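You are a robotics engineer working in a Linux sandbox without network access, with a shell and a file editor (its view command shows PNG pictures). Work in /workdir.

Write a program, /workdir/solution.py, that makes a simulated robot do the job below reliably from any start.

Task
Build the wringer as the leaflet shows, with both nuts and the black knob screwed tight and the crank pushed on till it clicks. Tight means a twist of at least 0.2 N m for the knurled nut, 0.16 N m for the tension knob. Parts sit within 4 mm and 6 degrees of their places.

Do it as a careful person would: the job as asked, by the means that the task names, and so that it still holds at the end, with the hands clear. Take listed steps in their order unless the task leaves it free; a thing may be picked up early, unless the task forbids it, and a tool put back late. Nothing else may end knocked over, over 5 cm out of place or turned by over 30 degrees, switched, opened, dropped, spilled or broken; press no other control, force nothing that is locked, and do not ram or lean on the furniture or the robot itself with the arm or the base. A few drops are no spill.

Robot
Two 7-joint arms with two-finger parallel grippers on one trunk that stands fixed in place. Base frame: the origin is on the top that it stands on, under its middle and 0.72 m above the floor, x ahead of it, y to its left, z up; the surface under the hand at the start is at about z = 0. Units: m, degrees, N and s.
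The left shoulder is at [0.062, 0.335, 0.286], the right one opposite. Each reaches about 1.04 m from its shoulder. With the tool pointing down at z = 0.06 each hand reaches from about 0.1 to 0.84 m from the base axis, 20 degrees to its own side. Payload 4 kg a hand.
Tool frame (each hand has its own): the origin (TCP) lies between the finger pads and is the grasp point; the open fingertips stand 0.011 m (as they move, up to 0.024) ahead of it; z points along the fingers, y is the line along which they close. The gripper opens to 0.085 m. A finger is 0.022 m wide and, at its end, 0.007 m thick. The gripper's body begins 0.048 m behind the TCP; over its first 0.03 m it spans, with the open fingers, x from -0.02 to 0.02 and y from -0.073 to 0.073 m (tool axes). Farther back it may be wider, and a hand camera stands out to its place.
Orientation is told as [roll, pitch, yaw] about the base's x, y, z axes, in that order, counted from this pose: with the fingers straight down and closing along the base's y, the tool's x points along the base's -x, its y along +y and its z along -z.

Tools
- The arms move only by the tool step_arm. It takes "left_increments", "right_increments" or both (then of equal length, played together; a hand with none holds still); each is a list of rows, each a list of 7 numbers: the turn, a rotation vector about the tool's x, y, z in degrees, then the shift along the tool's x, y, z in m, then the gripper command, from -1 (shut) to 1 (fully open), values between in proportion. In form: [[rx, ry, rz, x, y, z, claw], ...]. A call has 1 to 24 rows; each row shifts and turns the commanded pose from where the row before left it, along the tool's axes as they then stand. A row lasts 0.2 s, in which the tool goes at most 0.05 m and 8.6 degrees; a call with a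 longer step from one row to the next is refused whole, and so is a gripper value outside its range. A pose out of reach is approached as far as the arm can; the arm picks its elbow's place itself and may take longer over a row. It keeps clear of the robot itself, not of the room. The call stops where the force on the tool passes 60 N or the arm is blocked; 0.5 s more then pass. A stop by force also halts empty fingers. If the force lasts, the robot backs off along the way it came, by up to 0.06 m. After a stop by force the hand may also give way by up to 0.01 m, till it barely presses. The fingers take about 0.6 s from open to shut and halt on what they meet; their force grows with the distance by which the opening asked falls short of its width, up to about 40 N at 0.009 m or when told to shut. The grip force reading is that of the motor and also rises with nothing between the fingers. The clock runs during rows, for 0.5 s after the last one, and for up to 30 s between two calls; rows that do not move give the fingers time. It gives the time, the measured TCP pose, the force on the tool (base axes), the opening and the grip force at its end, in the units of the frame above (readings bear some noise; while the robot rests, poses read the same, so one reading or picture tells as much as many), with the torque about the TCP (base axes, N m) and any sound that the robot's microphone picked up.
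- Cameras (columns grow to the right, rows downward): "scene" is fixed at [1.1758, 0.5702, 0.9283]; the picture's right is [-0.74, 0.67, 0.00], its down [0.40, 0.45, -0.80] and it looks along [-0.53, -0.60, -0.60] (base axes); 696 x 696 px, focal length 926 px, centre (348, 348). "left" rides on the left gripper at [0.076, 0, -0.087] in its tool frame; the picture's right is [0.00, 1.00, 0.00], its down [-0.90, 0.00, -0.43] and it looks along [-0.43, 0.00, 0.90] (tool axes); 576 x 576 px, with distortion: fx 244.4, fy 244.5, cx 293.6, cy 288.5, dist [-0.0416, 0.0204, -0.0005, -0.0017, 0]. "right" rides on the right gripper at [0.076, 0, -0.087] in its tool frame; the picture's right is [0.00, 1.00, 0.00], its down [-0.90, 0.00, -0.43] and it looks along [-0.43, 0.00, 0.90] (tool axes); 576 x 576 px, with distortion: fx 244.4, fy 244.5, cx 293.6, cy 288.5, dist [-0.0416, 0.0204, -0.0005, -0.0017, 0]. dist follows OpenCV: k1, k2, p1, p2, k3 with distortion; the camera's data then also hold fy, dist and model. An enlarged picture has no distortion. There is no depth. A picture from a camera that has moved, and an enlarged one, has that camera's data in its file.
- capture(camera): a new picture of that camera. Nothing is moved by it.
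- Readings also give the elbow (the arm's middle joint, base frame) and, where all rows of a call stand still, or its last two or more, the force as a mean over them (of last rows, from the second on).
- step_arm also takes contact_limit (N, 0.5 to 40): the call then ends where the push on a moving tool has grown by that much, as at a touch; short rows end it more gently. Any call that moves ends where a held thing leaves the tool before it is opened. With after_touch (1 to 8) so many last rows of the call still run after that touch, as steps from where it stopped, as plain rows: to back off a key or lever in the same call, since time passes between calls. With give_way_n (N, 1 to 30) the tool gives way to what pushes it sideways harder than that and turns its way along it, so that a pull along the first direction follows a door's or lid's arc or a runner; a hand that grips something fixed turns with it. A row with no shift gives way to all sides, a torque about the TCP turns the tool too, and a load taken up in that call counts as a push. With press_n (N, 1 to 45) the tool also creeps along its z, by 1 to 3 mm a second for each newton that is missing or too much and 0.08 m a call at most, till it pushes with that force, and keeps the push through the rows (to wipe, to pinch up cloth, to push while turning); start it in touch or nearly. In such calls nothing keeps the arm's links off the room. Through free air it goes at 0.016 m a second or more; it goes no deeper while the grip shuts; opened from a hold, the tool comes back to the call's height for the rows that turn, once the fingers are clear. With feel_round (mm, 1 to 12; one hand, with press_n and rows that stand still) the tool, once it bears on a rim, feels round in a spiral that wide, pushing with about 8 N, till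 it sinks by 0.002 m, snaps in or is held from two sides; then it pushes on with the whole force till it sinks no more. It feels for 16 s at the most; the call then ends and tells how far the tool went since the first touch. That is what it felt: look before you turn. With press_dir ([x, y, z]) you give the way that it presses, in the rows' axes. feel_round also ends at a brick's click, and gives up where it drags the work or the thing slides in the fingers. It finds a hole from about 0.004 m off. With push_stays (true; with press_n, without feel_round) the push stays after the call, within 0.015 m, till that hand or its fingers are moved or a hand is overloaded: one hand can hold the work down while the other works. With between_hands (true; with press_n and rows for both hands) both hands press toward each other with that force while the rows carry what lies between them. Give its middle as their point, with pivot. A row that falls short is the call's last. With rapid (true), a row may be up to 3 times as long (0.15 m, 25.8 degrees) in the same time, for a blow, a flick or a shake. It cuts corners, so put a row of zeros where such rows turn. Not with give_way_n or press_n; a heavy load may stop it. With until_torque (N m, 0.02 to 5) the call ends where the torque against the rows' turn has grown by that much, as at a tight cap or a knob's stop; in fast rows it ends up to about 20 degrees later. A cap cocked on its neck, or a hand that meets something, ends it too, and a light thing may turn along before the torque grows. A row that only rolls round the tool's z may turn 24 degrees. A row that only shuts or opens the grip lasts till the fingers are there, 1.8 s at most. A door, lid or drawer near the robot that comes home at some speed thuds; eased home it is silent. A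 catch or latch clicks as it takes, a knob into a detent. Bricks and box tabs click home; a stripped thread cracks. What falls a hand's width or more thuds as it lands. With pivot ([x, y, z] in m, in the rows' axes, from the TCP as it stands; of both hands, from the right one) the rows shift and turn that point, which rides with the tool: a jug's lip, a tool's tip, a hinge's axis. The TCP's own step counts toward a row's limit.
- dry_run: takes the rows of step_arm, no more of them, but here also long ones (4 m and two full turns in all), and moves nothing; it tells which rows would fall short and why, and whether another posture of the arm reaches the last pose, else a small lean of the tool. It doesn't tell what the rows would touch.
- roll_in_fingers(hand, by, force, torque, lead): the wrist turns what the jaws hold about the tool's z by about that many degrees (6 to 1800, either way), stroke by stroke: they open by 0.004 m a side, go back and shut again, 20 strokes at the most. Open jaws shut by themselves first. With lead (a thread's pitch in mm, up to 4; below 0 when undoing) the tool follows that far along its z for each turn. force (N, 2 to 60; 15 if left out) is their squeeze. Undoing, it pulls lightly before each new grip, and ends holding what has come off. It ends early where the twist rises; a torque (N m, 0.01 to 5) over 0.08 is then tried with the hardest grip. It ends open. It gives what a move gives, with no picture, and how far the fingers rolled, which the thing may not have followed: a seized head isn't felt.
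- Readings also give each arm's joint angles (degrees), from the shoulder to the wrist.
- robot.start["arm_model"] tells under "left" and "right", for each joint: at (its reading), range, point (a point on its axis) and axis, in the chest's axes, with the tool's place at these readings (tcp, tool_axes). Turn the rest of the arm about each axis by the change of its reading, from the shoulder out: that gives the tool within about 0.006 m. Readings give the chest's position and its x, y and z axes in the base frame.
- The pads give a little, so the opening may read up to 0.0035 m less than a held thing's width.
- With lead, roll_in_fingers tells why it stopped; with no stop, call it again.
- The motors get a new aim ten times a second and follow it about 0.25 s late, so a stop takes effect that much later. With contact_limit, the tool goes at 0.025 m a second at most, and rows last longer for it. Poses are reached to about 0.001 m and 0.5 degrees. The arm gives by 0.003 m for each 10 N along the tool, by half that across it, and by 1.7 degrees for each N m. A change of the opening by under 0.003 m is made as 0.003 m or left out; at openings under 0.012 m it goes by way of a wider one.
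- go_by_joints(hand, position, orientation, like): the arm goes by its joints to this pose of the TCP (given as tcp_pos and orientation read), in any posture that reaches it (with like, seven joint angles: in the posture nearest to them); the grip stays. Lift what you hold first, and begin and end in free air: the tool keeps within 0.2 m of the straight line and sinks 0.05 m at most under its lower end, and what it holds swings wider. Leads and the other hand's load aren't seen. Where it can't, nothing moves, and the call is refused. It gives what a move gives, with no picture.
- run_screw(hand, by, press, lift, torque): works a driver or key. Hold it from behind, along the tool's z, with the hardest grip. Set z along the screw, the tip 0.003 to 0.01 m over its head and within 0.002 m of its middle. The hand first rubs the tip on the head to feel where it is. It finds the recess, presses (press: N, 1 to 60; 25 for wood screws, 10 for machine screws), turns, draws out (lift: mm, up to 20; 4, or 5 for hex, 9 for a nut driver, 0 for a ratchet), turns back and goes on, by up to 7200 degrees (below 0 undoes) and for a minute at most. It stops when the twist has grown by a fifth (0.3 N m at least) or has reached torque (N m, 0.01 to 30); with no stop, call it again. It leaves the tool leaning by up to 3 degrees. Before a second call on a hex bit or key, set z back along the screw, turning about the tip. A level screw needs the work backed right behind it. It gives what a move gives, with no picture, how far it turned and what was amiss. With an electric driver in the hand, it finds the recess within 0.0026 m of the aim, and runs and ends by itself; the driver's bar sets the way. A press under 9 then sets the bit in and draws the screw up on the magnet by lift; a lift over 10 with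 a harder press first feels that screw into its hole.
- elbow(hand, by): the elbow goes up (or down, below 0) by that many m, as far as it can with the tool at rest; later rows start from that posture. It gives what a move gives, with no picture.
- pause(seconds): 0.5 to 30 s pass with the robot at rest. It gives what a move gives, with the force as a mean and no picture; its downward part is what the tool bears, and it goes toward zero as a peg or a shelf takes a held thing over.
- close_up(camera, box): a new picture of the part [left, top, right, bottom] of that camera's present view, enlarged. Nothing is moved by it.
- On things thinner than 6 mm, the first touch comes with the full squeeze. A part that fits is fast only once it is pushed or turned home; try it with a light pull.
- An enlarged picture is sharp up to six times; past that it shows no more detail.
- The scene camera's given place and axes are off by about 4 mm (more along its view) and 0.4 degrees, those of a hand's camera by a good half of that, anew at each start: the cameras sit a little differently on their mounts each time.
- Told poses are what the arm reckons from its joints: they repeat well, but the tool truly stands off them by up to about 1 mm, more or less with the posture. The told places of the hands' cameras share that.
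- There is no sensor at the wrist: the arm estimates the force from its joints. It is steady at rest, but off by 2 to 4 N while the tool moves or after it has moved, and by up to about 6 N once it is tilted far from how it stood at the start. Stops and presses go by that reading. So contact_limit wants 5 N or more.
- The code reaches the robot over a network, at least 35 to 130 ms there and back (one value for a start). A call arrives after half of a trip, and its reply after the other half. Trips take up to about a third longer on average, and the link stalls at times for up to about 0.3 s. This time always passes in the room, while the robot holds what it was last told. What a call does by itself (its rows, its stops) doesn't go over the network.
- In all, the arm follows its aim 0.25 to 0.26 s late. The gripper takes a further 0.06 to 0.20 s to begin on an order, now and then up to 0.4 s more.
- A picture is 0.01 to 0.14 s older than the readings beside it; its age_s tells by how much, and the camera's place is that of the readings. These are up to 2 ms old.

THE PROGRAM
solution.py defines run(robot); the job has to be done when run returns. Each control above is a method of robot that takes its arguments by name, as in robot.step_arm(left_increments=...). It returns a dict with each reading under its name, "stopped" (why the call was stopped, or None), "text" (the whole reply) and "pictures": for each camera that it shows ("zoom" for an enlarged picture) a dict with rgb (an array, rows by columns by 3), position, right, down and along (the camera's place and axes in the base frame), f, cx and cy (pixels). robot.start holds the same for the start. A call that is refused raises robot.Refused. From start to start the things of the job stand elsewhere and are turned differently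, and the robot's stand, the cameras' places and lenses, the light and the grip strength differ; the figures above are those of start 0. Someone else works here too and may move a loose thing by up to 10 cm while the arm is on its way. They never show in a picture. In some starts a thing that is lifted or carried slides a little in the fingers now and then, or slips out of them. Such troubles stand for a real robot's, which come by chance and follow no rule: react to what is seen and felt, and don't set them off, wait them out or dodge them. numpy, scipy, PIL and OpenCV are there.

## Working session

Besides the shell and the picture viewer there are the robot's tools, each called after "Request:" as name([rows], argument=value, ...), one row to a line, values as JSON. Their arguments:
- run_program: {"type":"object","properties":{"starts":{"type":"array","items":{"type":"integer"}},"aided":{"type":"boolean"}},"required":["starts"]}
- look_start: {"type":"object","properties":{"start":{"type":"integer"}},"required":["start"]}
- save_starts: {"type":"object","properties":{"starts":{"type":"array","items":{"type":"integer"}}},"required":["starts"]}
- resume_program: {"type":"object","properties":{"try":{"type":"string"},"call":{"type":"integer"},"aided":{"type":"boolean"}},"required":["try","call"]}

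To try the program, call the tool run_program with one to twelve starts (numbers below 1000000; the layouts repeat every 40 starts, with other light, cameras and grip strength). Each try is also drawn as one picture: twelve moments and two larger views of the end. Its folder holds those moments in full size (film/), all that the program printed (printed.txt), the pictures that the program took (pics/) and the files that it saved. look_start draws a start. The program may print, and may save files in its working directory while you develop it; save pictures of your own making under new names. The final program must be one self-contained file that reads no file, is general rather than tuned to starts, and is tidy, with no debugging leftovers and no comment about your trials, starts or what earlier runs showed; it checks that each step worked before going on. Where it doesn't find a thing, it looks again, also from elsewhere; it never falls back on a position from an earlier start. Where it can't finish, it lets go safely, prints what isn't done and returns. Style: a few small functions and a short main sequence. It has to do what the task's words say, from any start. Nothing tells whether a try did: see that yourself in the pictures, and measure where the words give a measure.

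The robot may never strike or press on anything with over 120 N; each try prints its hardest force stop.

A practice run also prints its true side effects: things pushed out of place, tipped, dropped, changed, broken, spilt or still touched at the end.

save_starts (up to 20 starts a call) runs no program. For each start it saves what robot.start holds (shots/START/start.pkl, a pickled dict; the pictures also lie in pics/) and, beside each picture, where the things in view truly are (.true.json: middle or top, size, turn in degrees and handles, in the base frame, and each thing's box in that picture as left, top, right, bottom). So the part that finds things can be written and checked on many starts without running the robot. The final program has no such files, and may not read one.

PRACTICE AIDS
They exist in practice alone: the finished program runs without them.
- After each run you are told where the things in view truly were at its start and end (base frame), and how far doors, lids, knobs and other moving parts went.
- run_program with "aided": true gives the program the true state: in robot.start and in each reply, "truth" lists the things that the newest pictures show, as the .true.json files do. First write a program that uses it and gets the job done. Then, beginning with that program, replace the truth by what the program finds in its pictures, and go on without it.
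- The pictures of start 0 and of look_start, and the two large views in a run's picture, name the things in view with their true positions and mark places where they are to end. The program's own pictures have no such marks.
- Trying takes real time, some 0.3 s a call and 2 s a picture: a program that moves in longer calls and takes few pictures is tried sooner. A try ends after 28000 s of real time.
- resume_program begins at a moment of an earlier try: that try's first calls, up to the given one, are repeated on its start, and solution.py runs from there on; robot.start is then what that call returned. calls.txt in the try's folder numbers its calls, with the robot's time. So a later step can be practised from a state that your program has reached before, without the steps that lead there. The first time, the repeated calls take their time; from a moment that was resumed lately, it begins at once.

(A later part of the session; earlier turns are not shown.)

Request:
run_program(starts=[79002,79007,79010,79015,79019,79023,79026,79031,79034,79038])

```text
start 79002: the program ran to its end; ended at 1419 s after 519 calls; force stops 0; side effects: none; picture: runs/042_start79002/film.png
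truly, at the start (base frame, m): drip pan middle [0.435, 0.005, 0.021], turned -180.0 degrees; drive roller middle [0.541, -0.371, 0.03], turned 180.0 degrees; pressure roller middle [0.614, -0.38, 0.03], turned 180.0 degrees; bearing fork middle [0.395, -0.194, 0.039], turned -131.0 degrees; pressure block middle [0.468, -0.168, 0.032], turned 161.0 degrees; rubber buffer middle [0.476, -0.109, 0.017], turned 21.0 degrees; bearing fork middle [0.415, -0.103, 0.039], turned 38.0 degrees; pressure block middle [0.634, -0.147, 0.032], turned 117.0 degrees; rubber buffer middle [0.656, -0.095, 0.012], turned -133.0 degrees; pressure bar middle [0.485, -0.595, 0.021], turned -180.0 degrees; bridge plate middle [0.485, -0.765, 0.024], turned -180.0 degrees; feed board middle [0.485, -0.673, 0.021], turned -180.0 degrees; knurled nut middle [0.34, -0.17, 0.017], turned -60.0 degrees; knurled nut middle [0.575, 0.007, 0.017], turned 90.0 degrees; tension knob middle [0.59, -0.066, 0.027], turned -30.0 degrees; crank middle [0.361, -0.094, 0.049], turned -180.0 degrees
truly, at the end (base frame, m): drip pan middle [0.399, -0.381, 0.037], turned 90.0 degrees; drive roller middle [0.4, -0.373, 0.094], turned 180.0 degrees; pressure roller middle [0.401, -0.381, 0.135], turned 180.0 degrees; bearing fork middle [0.4, -0.256, 0.109], turned 90.0 degrees; pressure block middle [0.4, -0.255, 0.164], turned 90.0 degrees; rubber buffer middle [0.398, -0.506, 0.171], turned -34.0 degrees; bearing fork middle [0.4, -0.506, 0.109], turned 90.0 degrees; pressure block middle [0.399, -0.506, 0.164], turned 90.0 degrees; rubber buffer middle [0.4, -0.255, 0.171], turned 54.0 degrees; pressure bar middle [0.399, -0.38, 0.183], turned 90.0 degrees; bridge plate middle [0.399, -0.38, 0.206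], turned 90.0 degrees; feed board middle [0.461, -0.381, 0.105], turned 90.0 degrees; knurled nut middle [0.377, -0.255, 0.22], turned -130.0 degrees; knurled nut middle [0.423, -0.505, 0.22], turned 12.0 degrees; tension knob middle [0.399, -0.38, 0.212], turned 137.0 degrees; crank middle [0.401, -0.2, 0.065], turned -1.0 degrees
Trying again: the fingers did not close on the part.
Trying again: the buffer is no longer where it was.

start 79007: the program ran to its end; ended at 1453 s after 633 calls; force stops 0; side effects: none; picture: runs/042_start79007/film.png
truly, at the start (base frame, m): drip pan middle [0.385, 0.055, 0.021], turned 180.0 degrees; drive roller middle [0.491, -0.321, 0.03], turned 180.0 degrees; pressure roller middle [0.564, -0.33, 0.03], turned 180.0 degrees; bearing fork middle [0.341, -0.13, 0.039], turned 96.0 degrees; pressure block middle [0.502, -0.116, 0.032], turned -147.0 degrees; rubber buffer middle [0.56, -0.152, 0.017], turned 104.0 degrees; bearing fork middle [0.407, -0.131, 0.039], turned 178.0 degrees; pressure block middle [0.372, -0.07, 0.032], turned 14.0 degrees; rubber buffer middle [0.605, -0.086, 0.013], turned 96.0 degrees; pressure bar middle [0.435, -0.545, 0.021], turned 180.0 degrees; bridge plate middle [0.435, -0.715, 0.024], turned 180.0 degrees; feed board middle [0.435, -0.623, 0.021], turned 180.0 degrees; knurled nut middle [0.572, 0.044, 0.017], turned -87.0 degrees; knurled nut middle [0.582, 0.112, 0.009], turned 72.0 degrees; tension knob middle [0.503, -0.005, 0.036], turned 90.0 degrees; crank middle [0.311, -0.044, 0.049], turned -180.0 degrees
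truly, at the end (base frame, m): drip pan middle [0.35, -0.33, 0.037], turned 90.0 degrees; drive roller middle [0.349, -0.323, 0.094], turned 180.0 degrees; pressure roller middle [0.35, -0.332, 0.135], turned 180.0 degrees; bearing fork middle [0.35, -0.206, 0.109], turned 90.0 degrees; pressure block middle [0.349, -0.456, 0.164], turned -90.0 degrees; rubber buffer middle [0.349, -0.456, 0.171], turned 81.0 degrees; bearing fork middle [0.35, -0.456, 0.109], turned 90.0 degrees; pressure block middle [0.349, -0.206, 0.164], turned 90.0 degrees; rubber buffer middle [0.348, -0.205, 0.171], turned 87.0 degrees; pressure bar middle [0.349, -0.331, 0.183], turned 90.0 degrees; bridge plate middle [0.349, -0.331, 0.206], turned 90.0 degrees; feed board middle [0.411, -0.33, 0.105], turned 90.0 degrees; knurled nut middle [0.372, -0.455, 0.22], turned -166.0 degrees; knurled nut middle [0.327, -0.205, 0.22], turned 44.0 degrees; tension knob middle [0.349, -0.331, 0.212], turned 32.0 degrees; crank middle [0.35, -0.15, 0.065], turned -179.0 degrees
Trying again: the drip pan would not go in.
Trying again: the drip pan would not go in.
Trying again: the drip pan would not go in.

start 79010: the program ran to its end; ended at 1473 s after 544 calls; force stops 0; side effects: none; picture: runs/042_start79010/film.png
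truly, at the start (base frame, m): drip pan middle [0.435, 0.005, 0.021], turned 180.0 degrees; drive roller middle [0.541, -0.371, 0.03], turned 180.0 degrees; pressure roller middle [0.614, -0.38, 0.03], turned 180.0 degrees; bearing fork middle [0.466, -0.187, 0.039], turned 53.0 degrees; pressure block middle [0.53, -0.17, 0.032], turned 90.0 degrees; rubber buffer middle [0.596, -0.156, 0.017], turned -137.0 degrees; bearing fork middle [0.45, -0.105, 0.039], turned 90.0 degrees; pressure block middle [0.534, -0.096, 0.032], turned -53.0 degrees; rubber buffer middle [0.403, -0.143, 0.017], turned 109.0 degrees; pressure bar middle [0.485, -0.595, 0.021], turned 180.0 degrees; bridge plate middle [0.485, -0.765, 0.024], turned 180.0 degrees; feed board middle [0.485, -0.673, 0.021], turned 180.0 degrees; knurled nut middle [0.616, -0.077, 0.017], turned -168.0 degrees; knurled nut middle [0.577, 0.022, 0.017], turned -166.0 degrees; tension knob middle [0.48, -0.056, 0.026], turned 179.0 degrees; crank middle [0.361, -0.094, 0.049], turned -180.0 degrees
truly, at the end (base frame, m): drip pan middle [0.4, -0.38, 0.037], turned 90.0 degrees; drive roller middle [0.4, -0.373, 0.094], turned 180.0 degrees; pressure roller middle [0.399, -0.382, 0.135], turned 180.0 degrees; bearing fork middle [0.4, -0.256, 0.109], turned 90.0 degrees; pressure block middle [0.4, -0.256, 0.164], turned 90.0 degrees; rubber buffer middle [0.4, -0.506, 0.171], turned -157.0 degrees; bearing fork middle [0.399, -0.506, 0.109], turned 90.0 degrees; pressure block middle [0.4, -0.506, 0.164], turned -90.0 degrees; rubber buffer middle [0.401, -0.256, 0.171], turned 96.0 degrees; bridge plate middle [0.401, -0.38, 0.206], turned 90.0 degrees; feed board middle [0.461, -0.381, 0.105],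 turned 90.0 degrees; knurled nut middle [0.423, -0.505, 0.22], turned 115.0 degrees; knurled nut middle [0.377, -0.255, 0.22], turned 160.0 degrees; tension knob middle [0.401, -0.38, 0.212], turned -164.0 degrees; crank middle [0.401, -0.2, 0.065], turned -1.0 degrees; wringer frame middle [0.412, -0.38, 0.117], turned 90.0 degrees

start 79015: the program ran to its end; ended at 1322 s after 482 calls; force stops 0; side effects: none; picture: runs/042_start79015/film.png
truly, at the start (base frame, m): drip pan middle [0.316, 0.062, 0.02], turned -7.0 degrees; drive roller middle [0.541, -0.321, 0.03], turned 180.0 degrees; pressure roller middle [0.614, -0.33, 0.03], turned 180.0 degrees; bearing fork middle [0.353, -0.136, 0.039], turned 32.0 degrees; pressure block middle [0.517, -0.072, 0.032], turned 76.0 degrees; rubber buffer middle [0.637, -0.143, 0.017], turned 149.0 degrees; bearing fork middle [0.519, -0.125, 0.039], turned -51.0 degrees; pressure block middle [0.423, -0.126, 0.032], turned -11.0 degrees; rubber buffer middle [0.593, -0.131, 0.017], turned 126.0 degrees; pressure bar middle [0.485, -0.545, 0.021], turned 180.0 degrees; bridge plate middle [0.485, -0.715, 0.024], turned -180.0 degrees; feed board middle [0.485, -0.623, 0.021], turned 180.0 degrees; knurled nut middle [0.486, 0.024, 0.017], turned -116.0 degrees; knurled nut middle [0.55, 0.113, 0.01], turned 164.0 degrees; tension knob middle [0.553, -0.005, 0.036], turned 90.0 degrees; crank middle [0.361, -0.044, 0.049], turned -180.0 degrees
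truly, at the end (base frame, m): drip pan middle [0.401, -0.331, 0.037], turned -90.0 degrees; drive roller middle [0.4, -0.323, 0.094], turned 180.0 degrees; pressure roller middle [0.401, -0.331, 0.135], turned 0.0 degrees; bearing fork middle [0.401, -0.206, 0.109], turned -90.0 degrees; pressure block middle [0.4, -0.456, 0.164], turned 90.0 degrees; rubber buffer middle [0.4, -0.455, 0.171], turned 133.0 degrees; bearing fork middle [0.401, -0.456, 0.109], turned -90.0 degrees; pressure block middle [0.4, -0.205, 0.164], turned -90.0 degrees; rubber buffer middle [0.4, -0.205, 0.171], turned 108.0 degrees; pressure bar middle [0.399, -0.331, 0.183], turned 90.0 degrees; bridge plate middle [0.401, -0.331, 0.206], turned 90.0 degrees; feed board middle [0.462, -0.33, 0.105], turned 90.0 degrees; knurled nut middle [0.423, -0.455, 0.22], turned 163.0 degrees; knurled nut middle [0.377, -0.205, 0.22], turned 37.0 degrees; tension knob middle [0.401, -0.331, 0.212], turned 30.0 degrees; crank middle [0.401, -0.15, 0.065], turned -2.0 degrees

start 79019: the program ran to its end; ended at 1621 s after 574 calls; force stops 0; side effects: none; picture: runs/042_start79019/film.png
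truly, at the start (base frame, m): drip pan middle [0.344, 0.113, 0.018], turned 178.0 degrees; drive roller middle [0.491, -0.321, 0.03], turned 180.0 degrees; pressure roller middle [0.564, -0.33, 0.03], turned 180.0 degrees; bearing fork middle [0.368, -0.078, 0.039], turned 170.0 degrees; pressure block middle [0.435, -0.092, 0.032], turned 178.0 degrees; rubber buffer middle [0.393, -0.139, 0.017], turned 95.0 degrees; bearing fork middle [0.325, -0.138, 0.039], turned 130.0 degrees; pressure block middle [0.634, -0.138, 0.011], turned -169.0 degrees; rubber buffer middle [0.535, -0.065, 0.017], turned 45.0 degrees; pressure bar middle [0.435, -0.545, 0.021], turned -180.0 degrees; bridge plate middle [0.44, -0.751, 0.022], turned 7.0 degrees; feed board middle [0.435, -0.623, 0.021], turned -180.0 degrees; knurled nut middle [0.572, 0.096, 0.017], turned -36.0 degrees; knurled nut middle [0.581, -0.033, 0.017], turned 39.0 degrees; tension knob middle [0.409, 0.03, 0.026], turned -79.0 degrees; crank middle [0.311, -0.044, 0.049], turned -180.0 degrees
truly, at the end (base frame, m): drip pan middle [0.35, -0.33, 0.037], turned 90.0 degrees; drive roller middle [0.35, -0.323, 0.094], turned 180.0 degrees; pressure roller middle [0.351, -0.331, 0.135], turned 180.0 degrees; bearing fork middle [0.35, -0.456, 0.109], turned 90.0 degrees; pressure block middle [0.35, -0.456, 0.164], turned 90.0 degrees; rubber buffer middle [0.349, -0.205, 0.171], turned 56.0 degrees; bearing fork middle [0.351, -0.206, 0.109], turned 90.0 degrees; pressure block middle [0.35, -0.206, 0.164], turned 90.0 degrees; rubber buffer middle [0.35, -0.456, 0.171], turned 45.0 degrees; pressure bar middle [0.35, -0.331, 0.183], turned 90.0 degrees; bridge plate middle [0.35, -0.33, 0.206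], turned -90.0 degrees; feed board middle [0.412, -0.331, 0.105], turned 90.0 degrees; knurled nut middle [0.373, -0.455, 0.22], turned -110.0 degrees; knurled nut middle [0.327, -0.205, 0.22], turned 26.0 degrees; tension knob middle [0.35, -0.33, 0.212], turned 150.0 degrees; crank middle [0.351, -0.15, 0.065], turned -2.0 degrees

start 79023: the program ran to its end; ended at 1276 s after 458 calls; force stops 0; side effects: none; picture: runs/042_start79023/film.png
truly, at the start (base frame, m): drip pan middle [0.398, 0.121, 0.021], turned 163.0 degrees; drive roller middle [0.541, -0.271, 0.03], turned 180.0 degrees; pressure roller middle [0.614, -0.28, 0.03], turned 180.0 degrees; bearing fork middle [0.45, -0.065, 0.039], turned 90.0 degrees; pressure block middle [0.538, -0.039, 0.032], turned 180.0 degrees; rubber buffer middle [0.632, -0.096, 0.017], turned 42.0 degrees; bearing fork middle [0.42, 0.004, 0.039], turned 82.0 degrees; pressure block middle [0.494, -0.019, 0.032], turned -7.0 degrees; rubber buffer middle [0.592, -0.045, 0.017], turned -45.0 degrees; pressure bar middle [0.485, -0.495, 0.021], turned 180.0 degrees; bridge plate middle [0.485, -0.665, 0.024], turned -180.0 degrees; feed board middle [0.485, -0.573, 0.021], turned 180.0 degrees; knurled nut middle [0.625, 0.042, 0.017], turned 81.0 degrees; knurled nut middle [0.581, 0.147, 0.017], turned 152.0 degrees; tension knob middle [0.553, 0.045, 0.036], turned 90.0 degrees; crank middle [0.361, 0.006, 0.049], turned -180.0 degrees
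truly, at the end (base frame, m): drip pan middle [0.401, -0.28, 0.037], turned 90.0 degrees; drive roller middle [0.401, -0.273, 0.094], turned 0.0 degrees; pressure roller middle [0.399, -0.28, 0.135], turned 0.0 degrees; bearing fork middle [0.4, -0.406, 0.109], turned 90.0 degrees; pressure block middle [0.4, -0.405, 0.164], turned 90.0 degrees; rubber buffer middle [0.401, -0.406, 0.171], turned 17.0 degrees; bearing fork middle [0.4, -0.155, 0.109], turned 90.0 degrees; pressure block middle [0.4, -0.155, 0.164], turned -90.0 degrees; rubber buffer middle [0.401, -0.155, 0.171], turned -73.0 degrees; pressure bar middle [0.401, -0.281, 0.183], turned 90.0 degrees; bridge plate middle [0.4, -0.281, 0.206], turned 90.0 degrees; feed board middle [0.461, -0.28, 0.105], turned 90.0 degrees; knurled nut middle [0.377, -0.155, 0.22], turned 56.0 degrees; knurled nut middle [0.423, -0.405, 0.22], turned 70.0 degrees; tension knob middle [0.4, -0.281, 0.212], turned 48.0 degrees; crank middle [0.401, -0.1, 0.065], turned -179.0 degrees

start 79026: the program ran to its end; ended at 1484 s after 559 calls; force stops 0; side effects: none; picture: runs/042_start79026/film.png
truly, at the start (base frame, m): drip pan middle [0.247, 0.056, 0.02], turned -5.0 degrees; drive roller middle [0.441, -0.371, 0.03], turned 180.0 degrees; pressure roller middle [0.514, -0.38, 0.03], turned 180.0 degrees; bearing fork middle [0.499, -0.096, 0.039], turned -7.0 degrees; pressure block middle [0.444, -0.134, 0.032], turned 178.0 degrees; rubber buffer middle [0.563, -0.138, 0.01], turned -91.0 degrees; bearing fork middle [0.323, -0.119, 0.039], turned 58.0 degrees; pressure block middle [0.388, -0.105, 0.032], turned -63.0 degrees; rubber buffer middle [0.537, -0.195, 0.017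], turned 148.0 degrees; pressure bar middle [0.385, -0.595, 0.021], turned 180.0 degrees; bridge plate middle [0.385, -0.765, 0.024], turned 180.0 degrees; feed board middle [0.385, -0.673, 0.021], turned 180.0 degrees; knurled nut middle [0.326, -0.053, 0.017], turned 91.0 degrees; knurled nut middle [0.538, -0.069, 0.017], turned -180.0 degrees; tension knob middle [0.401, 0.009, 0.026], turned 45.0 degrees; crank middle [0.261, -0.094, 0.049], turned -180.0 degrees
truly, at the end (base frame, m): drip pan middle [0.301, -0.38, 0.037], turned -90.0 degrees; drive roller middle [0.299, -0.373, 0.094], turned 180.0 degrees; pressure roller middle [0.3, -0.382, 0.135], turned 180.0 degrees; bearing fork middle [0.3, -0.506, 0.109], turned -90.0 degrees; pressure block middle [0.3, -0.256, 0.164], turned 90.0 degrees; rubber buffer middle [0.301, -0.255, 0.171], turned 46.0 degrees; bearing fork middle [0.3, -0.256, 0.109], turned 90.0 degrees; pressure block middle [0.3, -0.506, 0.164], turned -90.0 degrees; rubber buffer middle [0.3, -0.506, 0.171], turned 118.0 degrees; pressure bar middle [0.3, -0.381, 0.183], turned 90.0 degrees; bridge plate middle [0.301, -0.381, 0.206], turned 90.0 degrees; feed board middle [0.361, -0.38, 0.105], turned 90.0 degrees; knurled nut middle [0.323, -0.505, 0.22], turned -6.0 degrees; knurled nut middle [0.277, -0.255, 0.22], turned 145.0 degrees; tension knob middle [0.301, -0.381, 0.212], turned 16.0 degrees; crank middle [0.3, -0.2, 0.065], turned -1.0 degrees
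Trying again: the fingers did not close on the part.

start 79031: the program ran to its end; ended at 1309 s after 485 calls; force stops 0; side effects: none; picture: runs/042_start79031/film.png
truly, at the start (base frame, m): drip pan middle [0.398, 0.078, 0.021], turned 80.0 degrees; drive roller middle [0.491, -0.321, 0.03], turned 180.0 degrees; pressure roller middle [0.564, -0.33, 0.03], turned 180.0 degrees; bearing fork middle [0.549, -0.055, 0.039], turned 85.0 degrees; pressure block middle [0.312, -0.155, 0.032], turned -93.0 degrees; rubber buffer middle [0.352, -0.099, 0.017], turned 120.0 degrees; bearing fork middle [0.41, -0.064, 0.039], turned -77.0 degrees; pressure block middle [0.48, -0.065, 0.032], turned 90.0 degrees; rubber buffer middle [0.605, -0.154, 0.012], turned -111.0 degrees; pressure bar middle [0.435, -0.545, 0.021], turned 180.0 degrees; bridge plate middle [0.435, -0.715, 0.024], turned 180.0 degrees; feed board middle [0.435, -0.623, 0.021], turned 180.0 degrees; knurled nut middle [0.529, 0.086, 0.017], turned -15.0 degrees; knurled nut middle [0.578, 0.094, 0.017], turned -7.0 degrees; tension knob middle [0.503, -0.005, 0.036], turned 90.0 degrees; crank middle [0.311, -0.044, 0.049], turned -180.0 degrees
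truly, at the end (base frame, m): drip pan middle [0.351, -0.331, 0.037], turned -90.0 degrees; drive roller middle [0.35, -0.323, 0.094], turned 180.0 degrees; pressure roller middle [0.351, -0.332, 0.135], turned 180.0 degrees; bearing fork middle [0.35, -0.206, 0.109], turned 90.0 degrees; pressure block middle [0.35, -0.206, 0.164], turned -90.0 degrees; rubber buffer middle [0.349, -0.457, 0.171], turned 108.0 degrees; bearing fork middle [0.35, -0.456, 0.109], turned -90.0 degrees; pressure block middle [0.349, -0.456, 0.164], turned 90.0 degrees; rubber buffer middle [0.349, -0.206, 0.171], turned -100.0 degrees; pressure bar middle [0.349, -0.331, 0.183], turned 90.0 degrees; bridge plate middle [0.351, -0.331, 0.206], turned 90.0 degrees; feed board middle [0.411, -0.33, 0.105], turned 90.0 degrees; knurled nut middle [0.327, -0.205, 0.22], turned -43.0 degrees; knurled nut middle [0.373, -0.455, 0.22], turned -87.0 degrees; tension knob middle [0.351, -0.331, 0.212], turned 31.0 degrees; crank middle [0.351, -0.15, 0.065], turned -2.0 degrees
Trying again: the fork slipped out.

start 79034: the program ran to its end; ended at 1499 s after 525 calls; force stops 0; side effects: none; picture: runs/042_start79034/film.png
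truly, at the start (base frame, m): drip pan middle [0.24, 0.118, 0.021], turned 6.0 degrees; drive roller middle [0.441, -0.271, 0.03], turned 180.0 degrees; pressure roller middle [0.514, -0.28, 0.03], turned 180.0 degrees; bearing fork middle [0.389, -0.08, 0.039], turned 125.0 degrees; pressure block middle [0.587, -0.011, 0.011], turned 0.0 degrees; rubber buffer middle [0.51, -0.056, 0.017], turned 91.0 degrees; bearing fork middle [0.31, -0.004, 0.039], turned -55.0 degrees; pressure block middle [0.43, -0.015, 0.032], turned 90.0 degrees; rubber buffer middle [0.479, -0.016, 0.017], turned 12.0 degrees; pressure bar middle [0.385, -0.495, 0.021], turned 180.0 degrees; bridge plate middle [0.354, -0.719, 0.017], turned 2.0 degrees; feed board middle [0.385, -0.573, 0.021], turned 180.0 degrees; knurled nut middle [0.426, 0.09, 0.017], turned -37.0 degrees; knurled nut middle [0.555, 0.105, 0.011], turned 100.0 degrees; tension knob middle [0.499, 0.23, 0.018], turned -100.0 degrees; crank middle [0.261, 0.006, 0.049], turned -180.0 degrees
truly, at the end (base frame, m): drip pan middle [0.301, -0.28, 0.037], turned 90.0 degrees; drive roller middle [0.3, -0.273, 0.094], turned 180.0 degrees; pressure roller middle [0.301, -0.282, 0.135], turned -180.0 degrees; bearing fork middle [0.3, -0.406, 0.109], turned 90.0 degrees; pressure block middle [0.299, -0.156, 0.164], turned 90.0 degrees; rubber buffer middle [0.299, -0.155, 0.171], turned 56.0 degrees; bearing fork middle [0.3, -0.156, 0.109], turned -90.0 degrees; pressure block middle [0.299, -0.406, 0.164], turned 90.0 degrees; rubber buffer middle [0.299, -0.405, 0.171], turned -50.0 degrees; bridge plate middle [0.3, -0.281, 0.206], turned 90.0 degrees; feed board middle [0.361, -0.281, 0.105], turned 90.0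 degrees; knurled nut middle [0.323, -0.405, 0.22], turned -162.0 degrees; knurled nut middle [0.277, -0.155, 0.22], turned 56.0 degrees; tension knob middle [0.3, -0.281, 0.212], turned -14.0 degrees; crank middle [0.3, -0.1, 0.065], turned -3.0 degrees; yellow t-shirt middle [0.339, 0.371, 0.031], its own corners (two of the hem, then the upper outer ends) [[0.367, 0.405, 0.002], [0.356, 0.347, 0.001], [0.371, 0.285, 0.001], [0.302, 0.419, 0.001]], the middle of its top edge [0.323, 0.315, 0.022], 20% lying open

start 79038: the program ran to its end; ended at 1309 s after 473 calls; force stops 0; side effects: none; picture: runs/042_start79038/film.png
truly, at the start (base frame, m): drip pan middle [0.435, 0.005, 0.021], turned 180.0 degrees; drive roller middle [0.541, -0.371, 0.03], turned 180.0 degrees; pressure roller middle [0.614, -0.38, 0.03], turned 180.0 degrees; bearing fork middle [0.395, -0.176, 0.039], turned -59.0 degrees; pressure block middle [0.607, -0.126, 0.032], turned -165.0 degrees; rubber buffer middle [0.598, -0.205, 0.017], turned 164.0 degrees; bearing fork middle [0.439, -0.124, 0.039], turned 64.0 degrees; pressure block middle [0.5, -0.107, 0.032], turned -39.0 degrees; rubber buffer middle [0.654, -0.166, 0.012], turned 59.0 degrees; pressure bar middle [0.485, -0.595, 0.021], turned 180.0 degrees; bridge plate middle [0.471, -0.81, 0.02], turned 154.0 degrees; feed board middle [0.485, -0.673, 0.021], turned 180.0 degrees; knurled nut middle [0.657, 0.013, 0.009], turned 70.0 degrees; knurled nut middle [0.596, 0.038, 0.017], turned -91.0 degrees; tension knob middle [0.553, -0.055, 0.036], turned 90.0 degrees; crank middle [0.361, -0.094, 0.049], turned -180.0 degrees
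truly, at the end (base frame, m): drip pan middle [0.4, -0.381, 0.037], turned 90.0 degrees; drive roller middle [0.401, -0.373, 0.094], turned 180.0 degrees; pressure roller middle [0.4, -0.382, 0.135], turned -180.0 degrees; bearing fork middle [0.4, -0.506, 0.109], turned -90.0 degrees; pressure block middle [0.4, -0.256, 0.164], turned 90.0 degrees; rubber buffer middle [0.4, -0.506, 0.171], turned 150.0 degrees; bearing fork middle [0.4, -0.256, 0.109], turned 90.0 degrees; pressure block middle [0.399, -0.506, 0.164], turned -90.0 degrees; rubber buffer middle [0.399, -0.256, 0.171], turned -118.0 degrees; pressure bar middle [0.398, -0.381, 0.183], turned 90.0 degrees; bridge plate middle [0.4, -0.379, 0.206], turned 90.0 degrees; feed board middle [0.461, -0.381, 0.105], turned 90.0 degrees; knurled nut middle [0.377, -0.255, 0.22], turned 73.0 degrees; knurled nut middle [0.423, -0.505, 0.22], turned 177.0 degrees; tension knob middle [0.4, -0.379, 0.212], turned 76.0 degrees; crank middle [0.401, -0.2, 0.065], turned -8.0 degrees
```

```bash
cd /workdir && python3 -c "
from PIL import Image, ImageDraw
import glob
runs=['041_start78008','041_start78032','041_start78036','042_start79010','042_start79034']
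S=Image.new('RGB',(8*220,5*220))
for r,run in enumerate(runs):
    fs=sorted(glob.glob('runs/%s/pics/*_zoom.png'%run))[-19:-11]
    for i,f in enumerate(fs):
        S.paste(Image.open(f).convert('RGB').resize((220,220)),(i*220,r*220))
    ImageDraw.Draw(S).text((3,r*220+3),run,fill='red')
S.save('dev/check_bars.png')
fs=sorted(glob.glob('runs/042_start79034/film/*.png'))
S=Image.new('RGB',(1392,696))
S.paste(Image.open(fs[0]).convert('RGB').resize((696,696)),(0,0)); S.paste(Image.open(fs[-1]).convert('RGB').resize((696,696)),(696,0)); S.save('dev/check_79034.png')
"; sed -n 1,215p runs/042_start79007/calls.txt | awk '{printf "%s:%s:%s ", $1,$2,substr($4,1,5)} END{print ""}'; ls runs/042_start79007/pics | grep zoom.png | head -130 | tr '\n' ' '
```

```text
1:1.1:step_ 2:1.9:step_ 3:7.8:go_by 4:15.2:go_by 5:15.3:close 6:15.3:close 7:15.4:close 8:15.5:close 9:17.5:step_ 10:17.6:close 11:17.6:close 12:17.7:close 13:17.7:close 14:20.2:step_ 15:20.3:close 16:20.4:close 17:20.4:close 18:20.5:close 19:33.0:step_ 20:33.1:close 21:33.1:close 22:33.2:close 23:33.2:close 24:35.6:step_ 25:35.6:close 26:35.7:close 27:35.8:close 28:35.8:close 29:45.2:step_ 30:45.3:close 31:45.4:close 32:45.4:close 33:45.5:close 34:47.8:step_ 35:48.0:close 36:48.1:close 37:48.1:close 38:48.2:close 39:80.7:step_ 40:80.8:close 41:80.8:close 42:80.9:close 43:81.0:close 44:83.2:step_ 45:83.2:close 46:83.3:close 47:83.3:close 48:83.4:close 49:90.5:step_ 50:93.5:step_ 51:94.8:step_ 52:96.5:step_ 53:97.6:step_ 54:103.0:step_ 55:104.7:step_ 56:104.8:close 57:104.8:close 58:104.9:close 59:104.9:close 60:106.9:step_ 61:107.7:step_ 62:107.7:close 63:107.8:close 64:107.8:close 65:107.9:close 66:109.9:step_ 67:110.6:step_ 68:110.7:close 69:110.8:close 70:110.9:close 71:110.9:close 72:113.1:step_ 73:113.8:step_ 74:113.9:close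 75:113.9:close 76:114.0:close 77:114.0:close 78:116.2:step_ 79:117.0:step_ 80:122.7:step_ 81:124.2:step_ 82:124.3:close 83:124.3:close 84:124.4:close 85:124.5:close 86:126.0:step_ 87:126.8:step_ 88:126.9:close 89:126.9:close 90:127.0:close 91:127.1:close 92:128.4:step_ 93:129.2:step_ 94:129.2:close 95:129.3:close 96:129.3:close 97:129.4:close 98:131.0:step_ 99:131.8:step_ 100:131.9:close 101:131.9:close 102:132.0:close 103:132.1:close 104:133.6:step_ 105:134.4:step_ 106:137.0:step_ 107:137.0:close 108:137.1:close 109:137.2:close 110:137.2:close 111:138.9:step_ 112:139.6:step_ 113:139.7:close 114:139.7:close 115:139.8:close 116:139.8:close 117:141.2:step_ 118:142.0:step_ 119:142.0:close 120:142.1:close 121:142.2:close 122:142.2:close 123:143.8:step_ 124:144.6:step_ 125:144.6:close 126:144.7:close 127:144.8:close 128:144.8:close 129:146.3:step_ 130:147.3:step_ 131:152.7:step_ 132:154.6:step_ 133:154.7:close 134:154.7:close 135:154.8:close 136:154.9:close 137:156.6:step_ 138:157.3:step_ 139:157.4:close 140:157.4:close 141:157.5:close 142:157.6:close 143:159.8:step_ 144:160.5:step_ 145:160.6:close 146:160.6:close 147:160.7:close 148:160.7:close 149:162.3:step_ 150:163.1:step_ 151:163.1:close 152:163.2:close 153:163.2:close 154:163.3:close 155:165.0:step_ 156:166.1:step_ 157:168.3:step_ 158:169.0:step_ 159:172.8:step_ 160:172.8:close 161:172.9:close 162:173.0:close 163:173.0:close 164:175.7:step_ 165:175.7:close 166:175.8:close 167:175.8:close 168:175.9:close 169:180.5:step_ 170:180.6:close 171:180.6:close 172:180.7:close 173:180.7:close 174:182.9:step_ 175:182.9:close 176:183.0:close 177:183.0:close 178:183.1:close 179:188.8:step_ 180:188.9:close 181:189.0:close 182:189.0:close 183:189.1:close 184:191.3:step_ 185:191.4:close 186:191.4:close 187:191.5:close 188:191.6:close 189:193.5:step_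 190:196.4:step_ 191:197.7:step_ 192:199.3:step_ 193:200.5:step_ 194:205.8:step_ 195:207.4:step_ 196:207.4:close 197:207.5:close 198:207.5:close 199:207.6:close 200:209.0:step_ 201:210.8:step_ 202:211.8:step_ 203:213.9:step_ 204:214.7:step_ 205:214.7:close 206:214.8:close 207:214.8:close 208:214.9:close 209:220.1:step_ 210:220.1:close 211:222.7:step_ 212:222.7:close 213:229.2:step_ 214:229.3:close 215:231.3:step_ 
007_zoom.png 008_zoom.png 009_zoom.png 010_zoom.png 012_zoom.png 013_zoom.png 014_zoom.png 015_zoom.png 018_zoom.png 019_zoom.png 020_zoom.png 021_zoom.png 024_zoom.png 025_zoom.png 026_zoom.png 027_zoom.png 029_zoom.png 030_zoom.png 031_zoom.png 032_zoom.png 035_zoom.png 036_zoom.png 037_zoom.png 038_zoom.png 040_zoom.png 041_zoom.png 042_zoom.png 043_zoom.png 046_zoom.png 047_zoom.png 048_zoom.png 049_zoom.png 051_zoom.png 052_zoom.png 053_zoom.png 054_zoom.png 065_zoom.png 066_zoom.png 067_zoom.png 068_zoom.png 071_zoom.png 072_zoom.png 073_zoom.png 074_zoom.png 078_zoom.png 079_zoom.png 080_zoom.png 081_zoom.png 084_zoom.png 085_zoom.png 086_zoom.png 087_zoom.png 094_zoom.png 095_zoom.png 096_zoom.png 097_zoom.png 100_zoom.png 101_zoom.png 102_zoom.png 103_zoom.png 107_zoom.png 108_zoom.png 109_zoom.png 110_zoom.png 113_zoom.png 114_zoom.png 115_zoom.png 116_zoom.png 121_zoom.png 122_zoom.png 123_zoom.png 124_zoom.png 127_zoom.png 128_zoom.png 129_zoom.png 130_zoom.png 133_zoom.png 134_zoom.png 135_zoom.png 136_zoom.png 140_zoom.png 141_zoom.png 142_zoom.png 143_zoom.png 149_zoom.png 150_zoom.png 151_zoom.png 152_zoom.png 155_zoom.png 156_zoom.png 157_zoom.png 158_zoom.png 161_zoom.png 162_zoom.png 163_zoom.png 164_zoom.png 168_zoom.png 169_zoom.png 170_zoom.png 171_zoom.png 178_zoom.png 179_zoom.png 180_zoom.png 181_zoom.png 183_zoom.png 184_zoom.png 185_zoom.png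 186_zoom.png 188_zoom.png 189_zoom.png 190_zoom.png 191_zoom.png 194_zoom.png 195_zoom.png 196_zoom.png 197_zoom.png 199_zoom.png 200_zoom.png 201_zoom.png 202_zoom.png 204_zoom.png 205_zoom.png 206_zoom.png 207_zoom.png 217_zoom.png 218_zoom.png 219_zoom.png 220_zoom.png 226_zoom.png 227_zoom.png 
```

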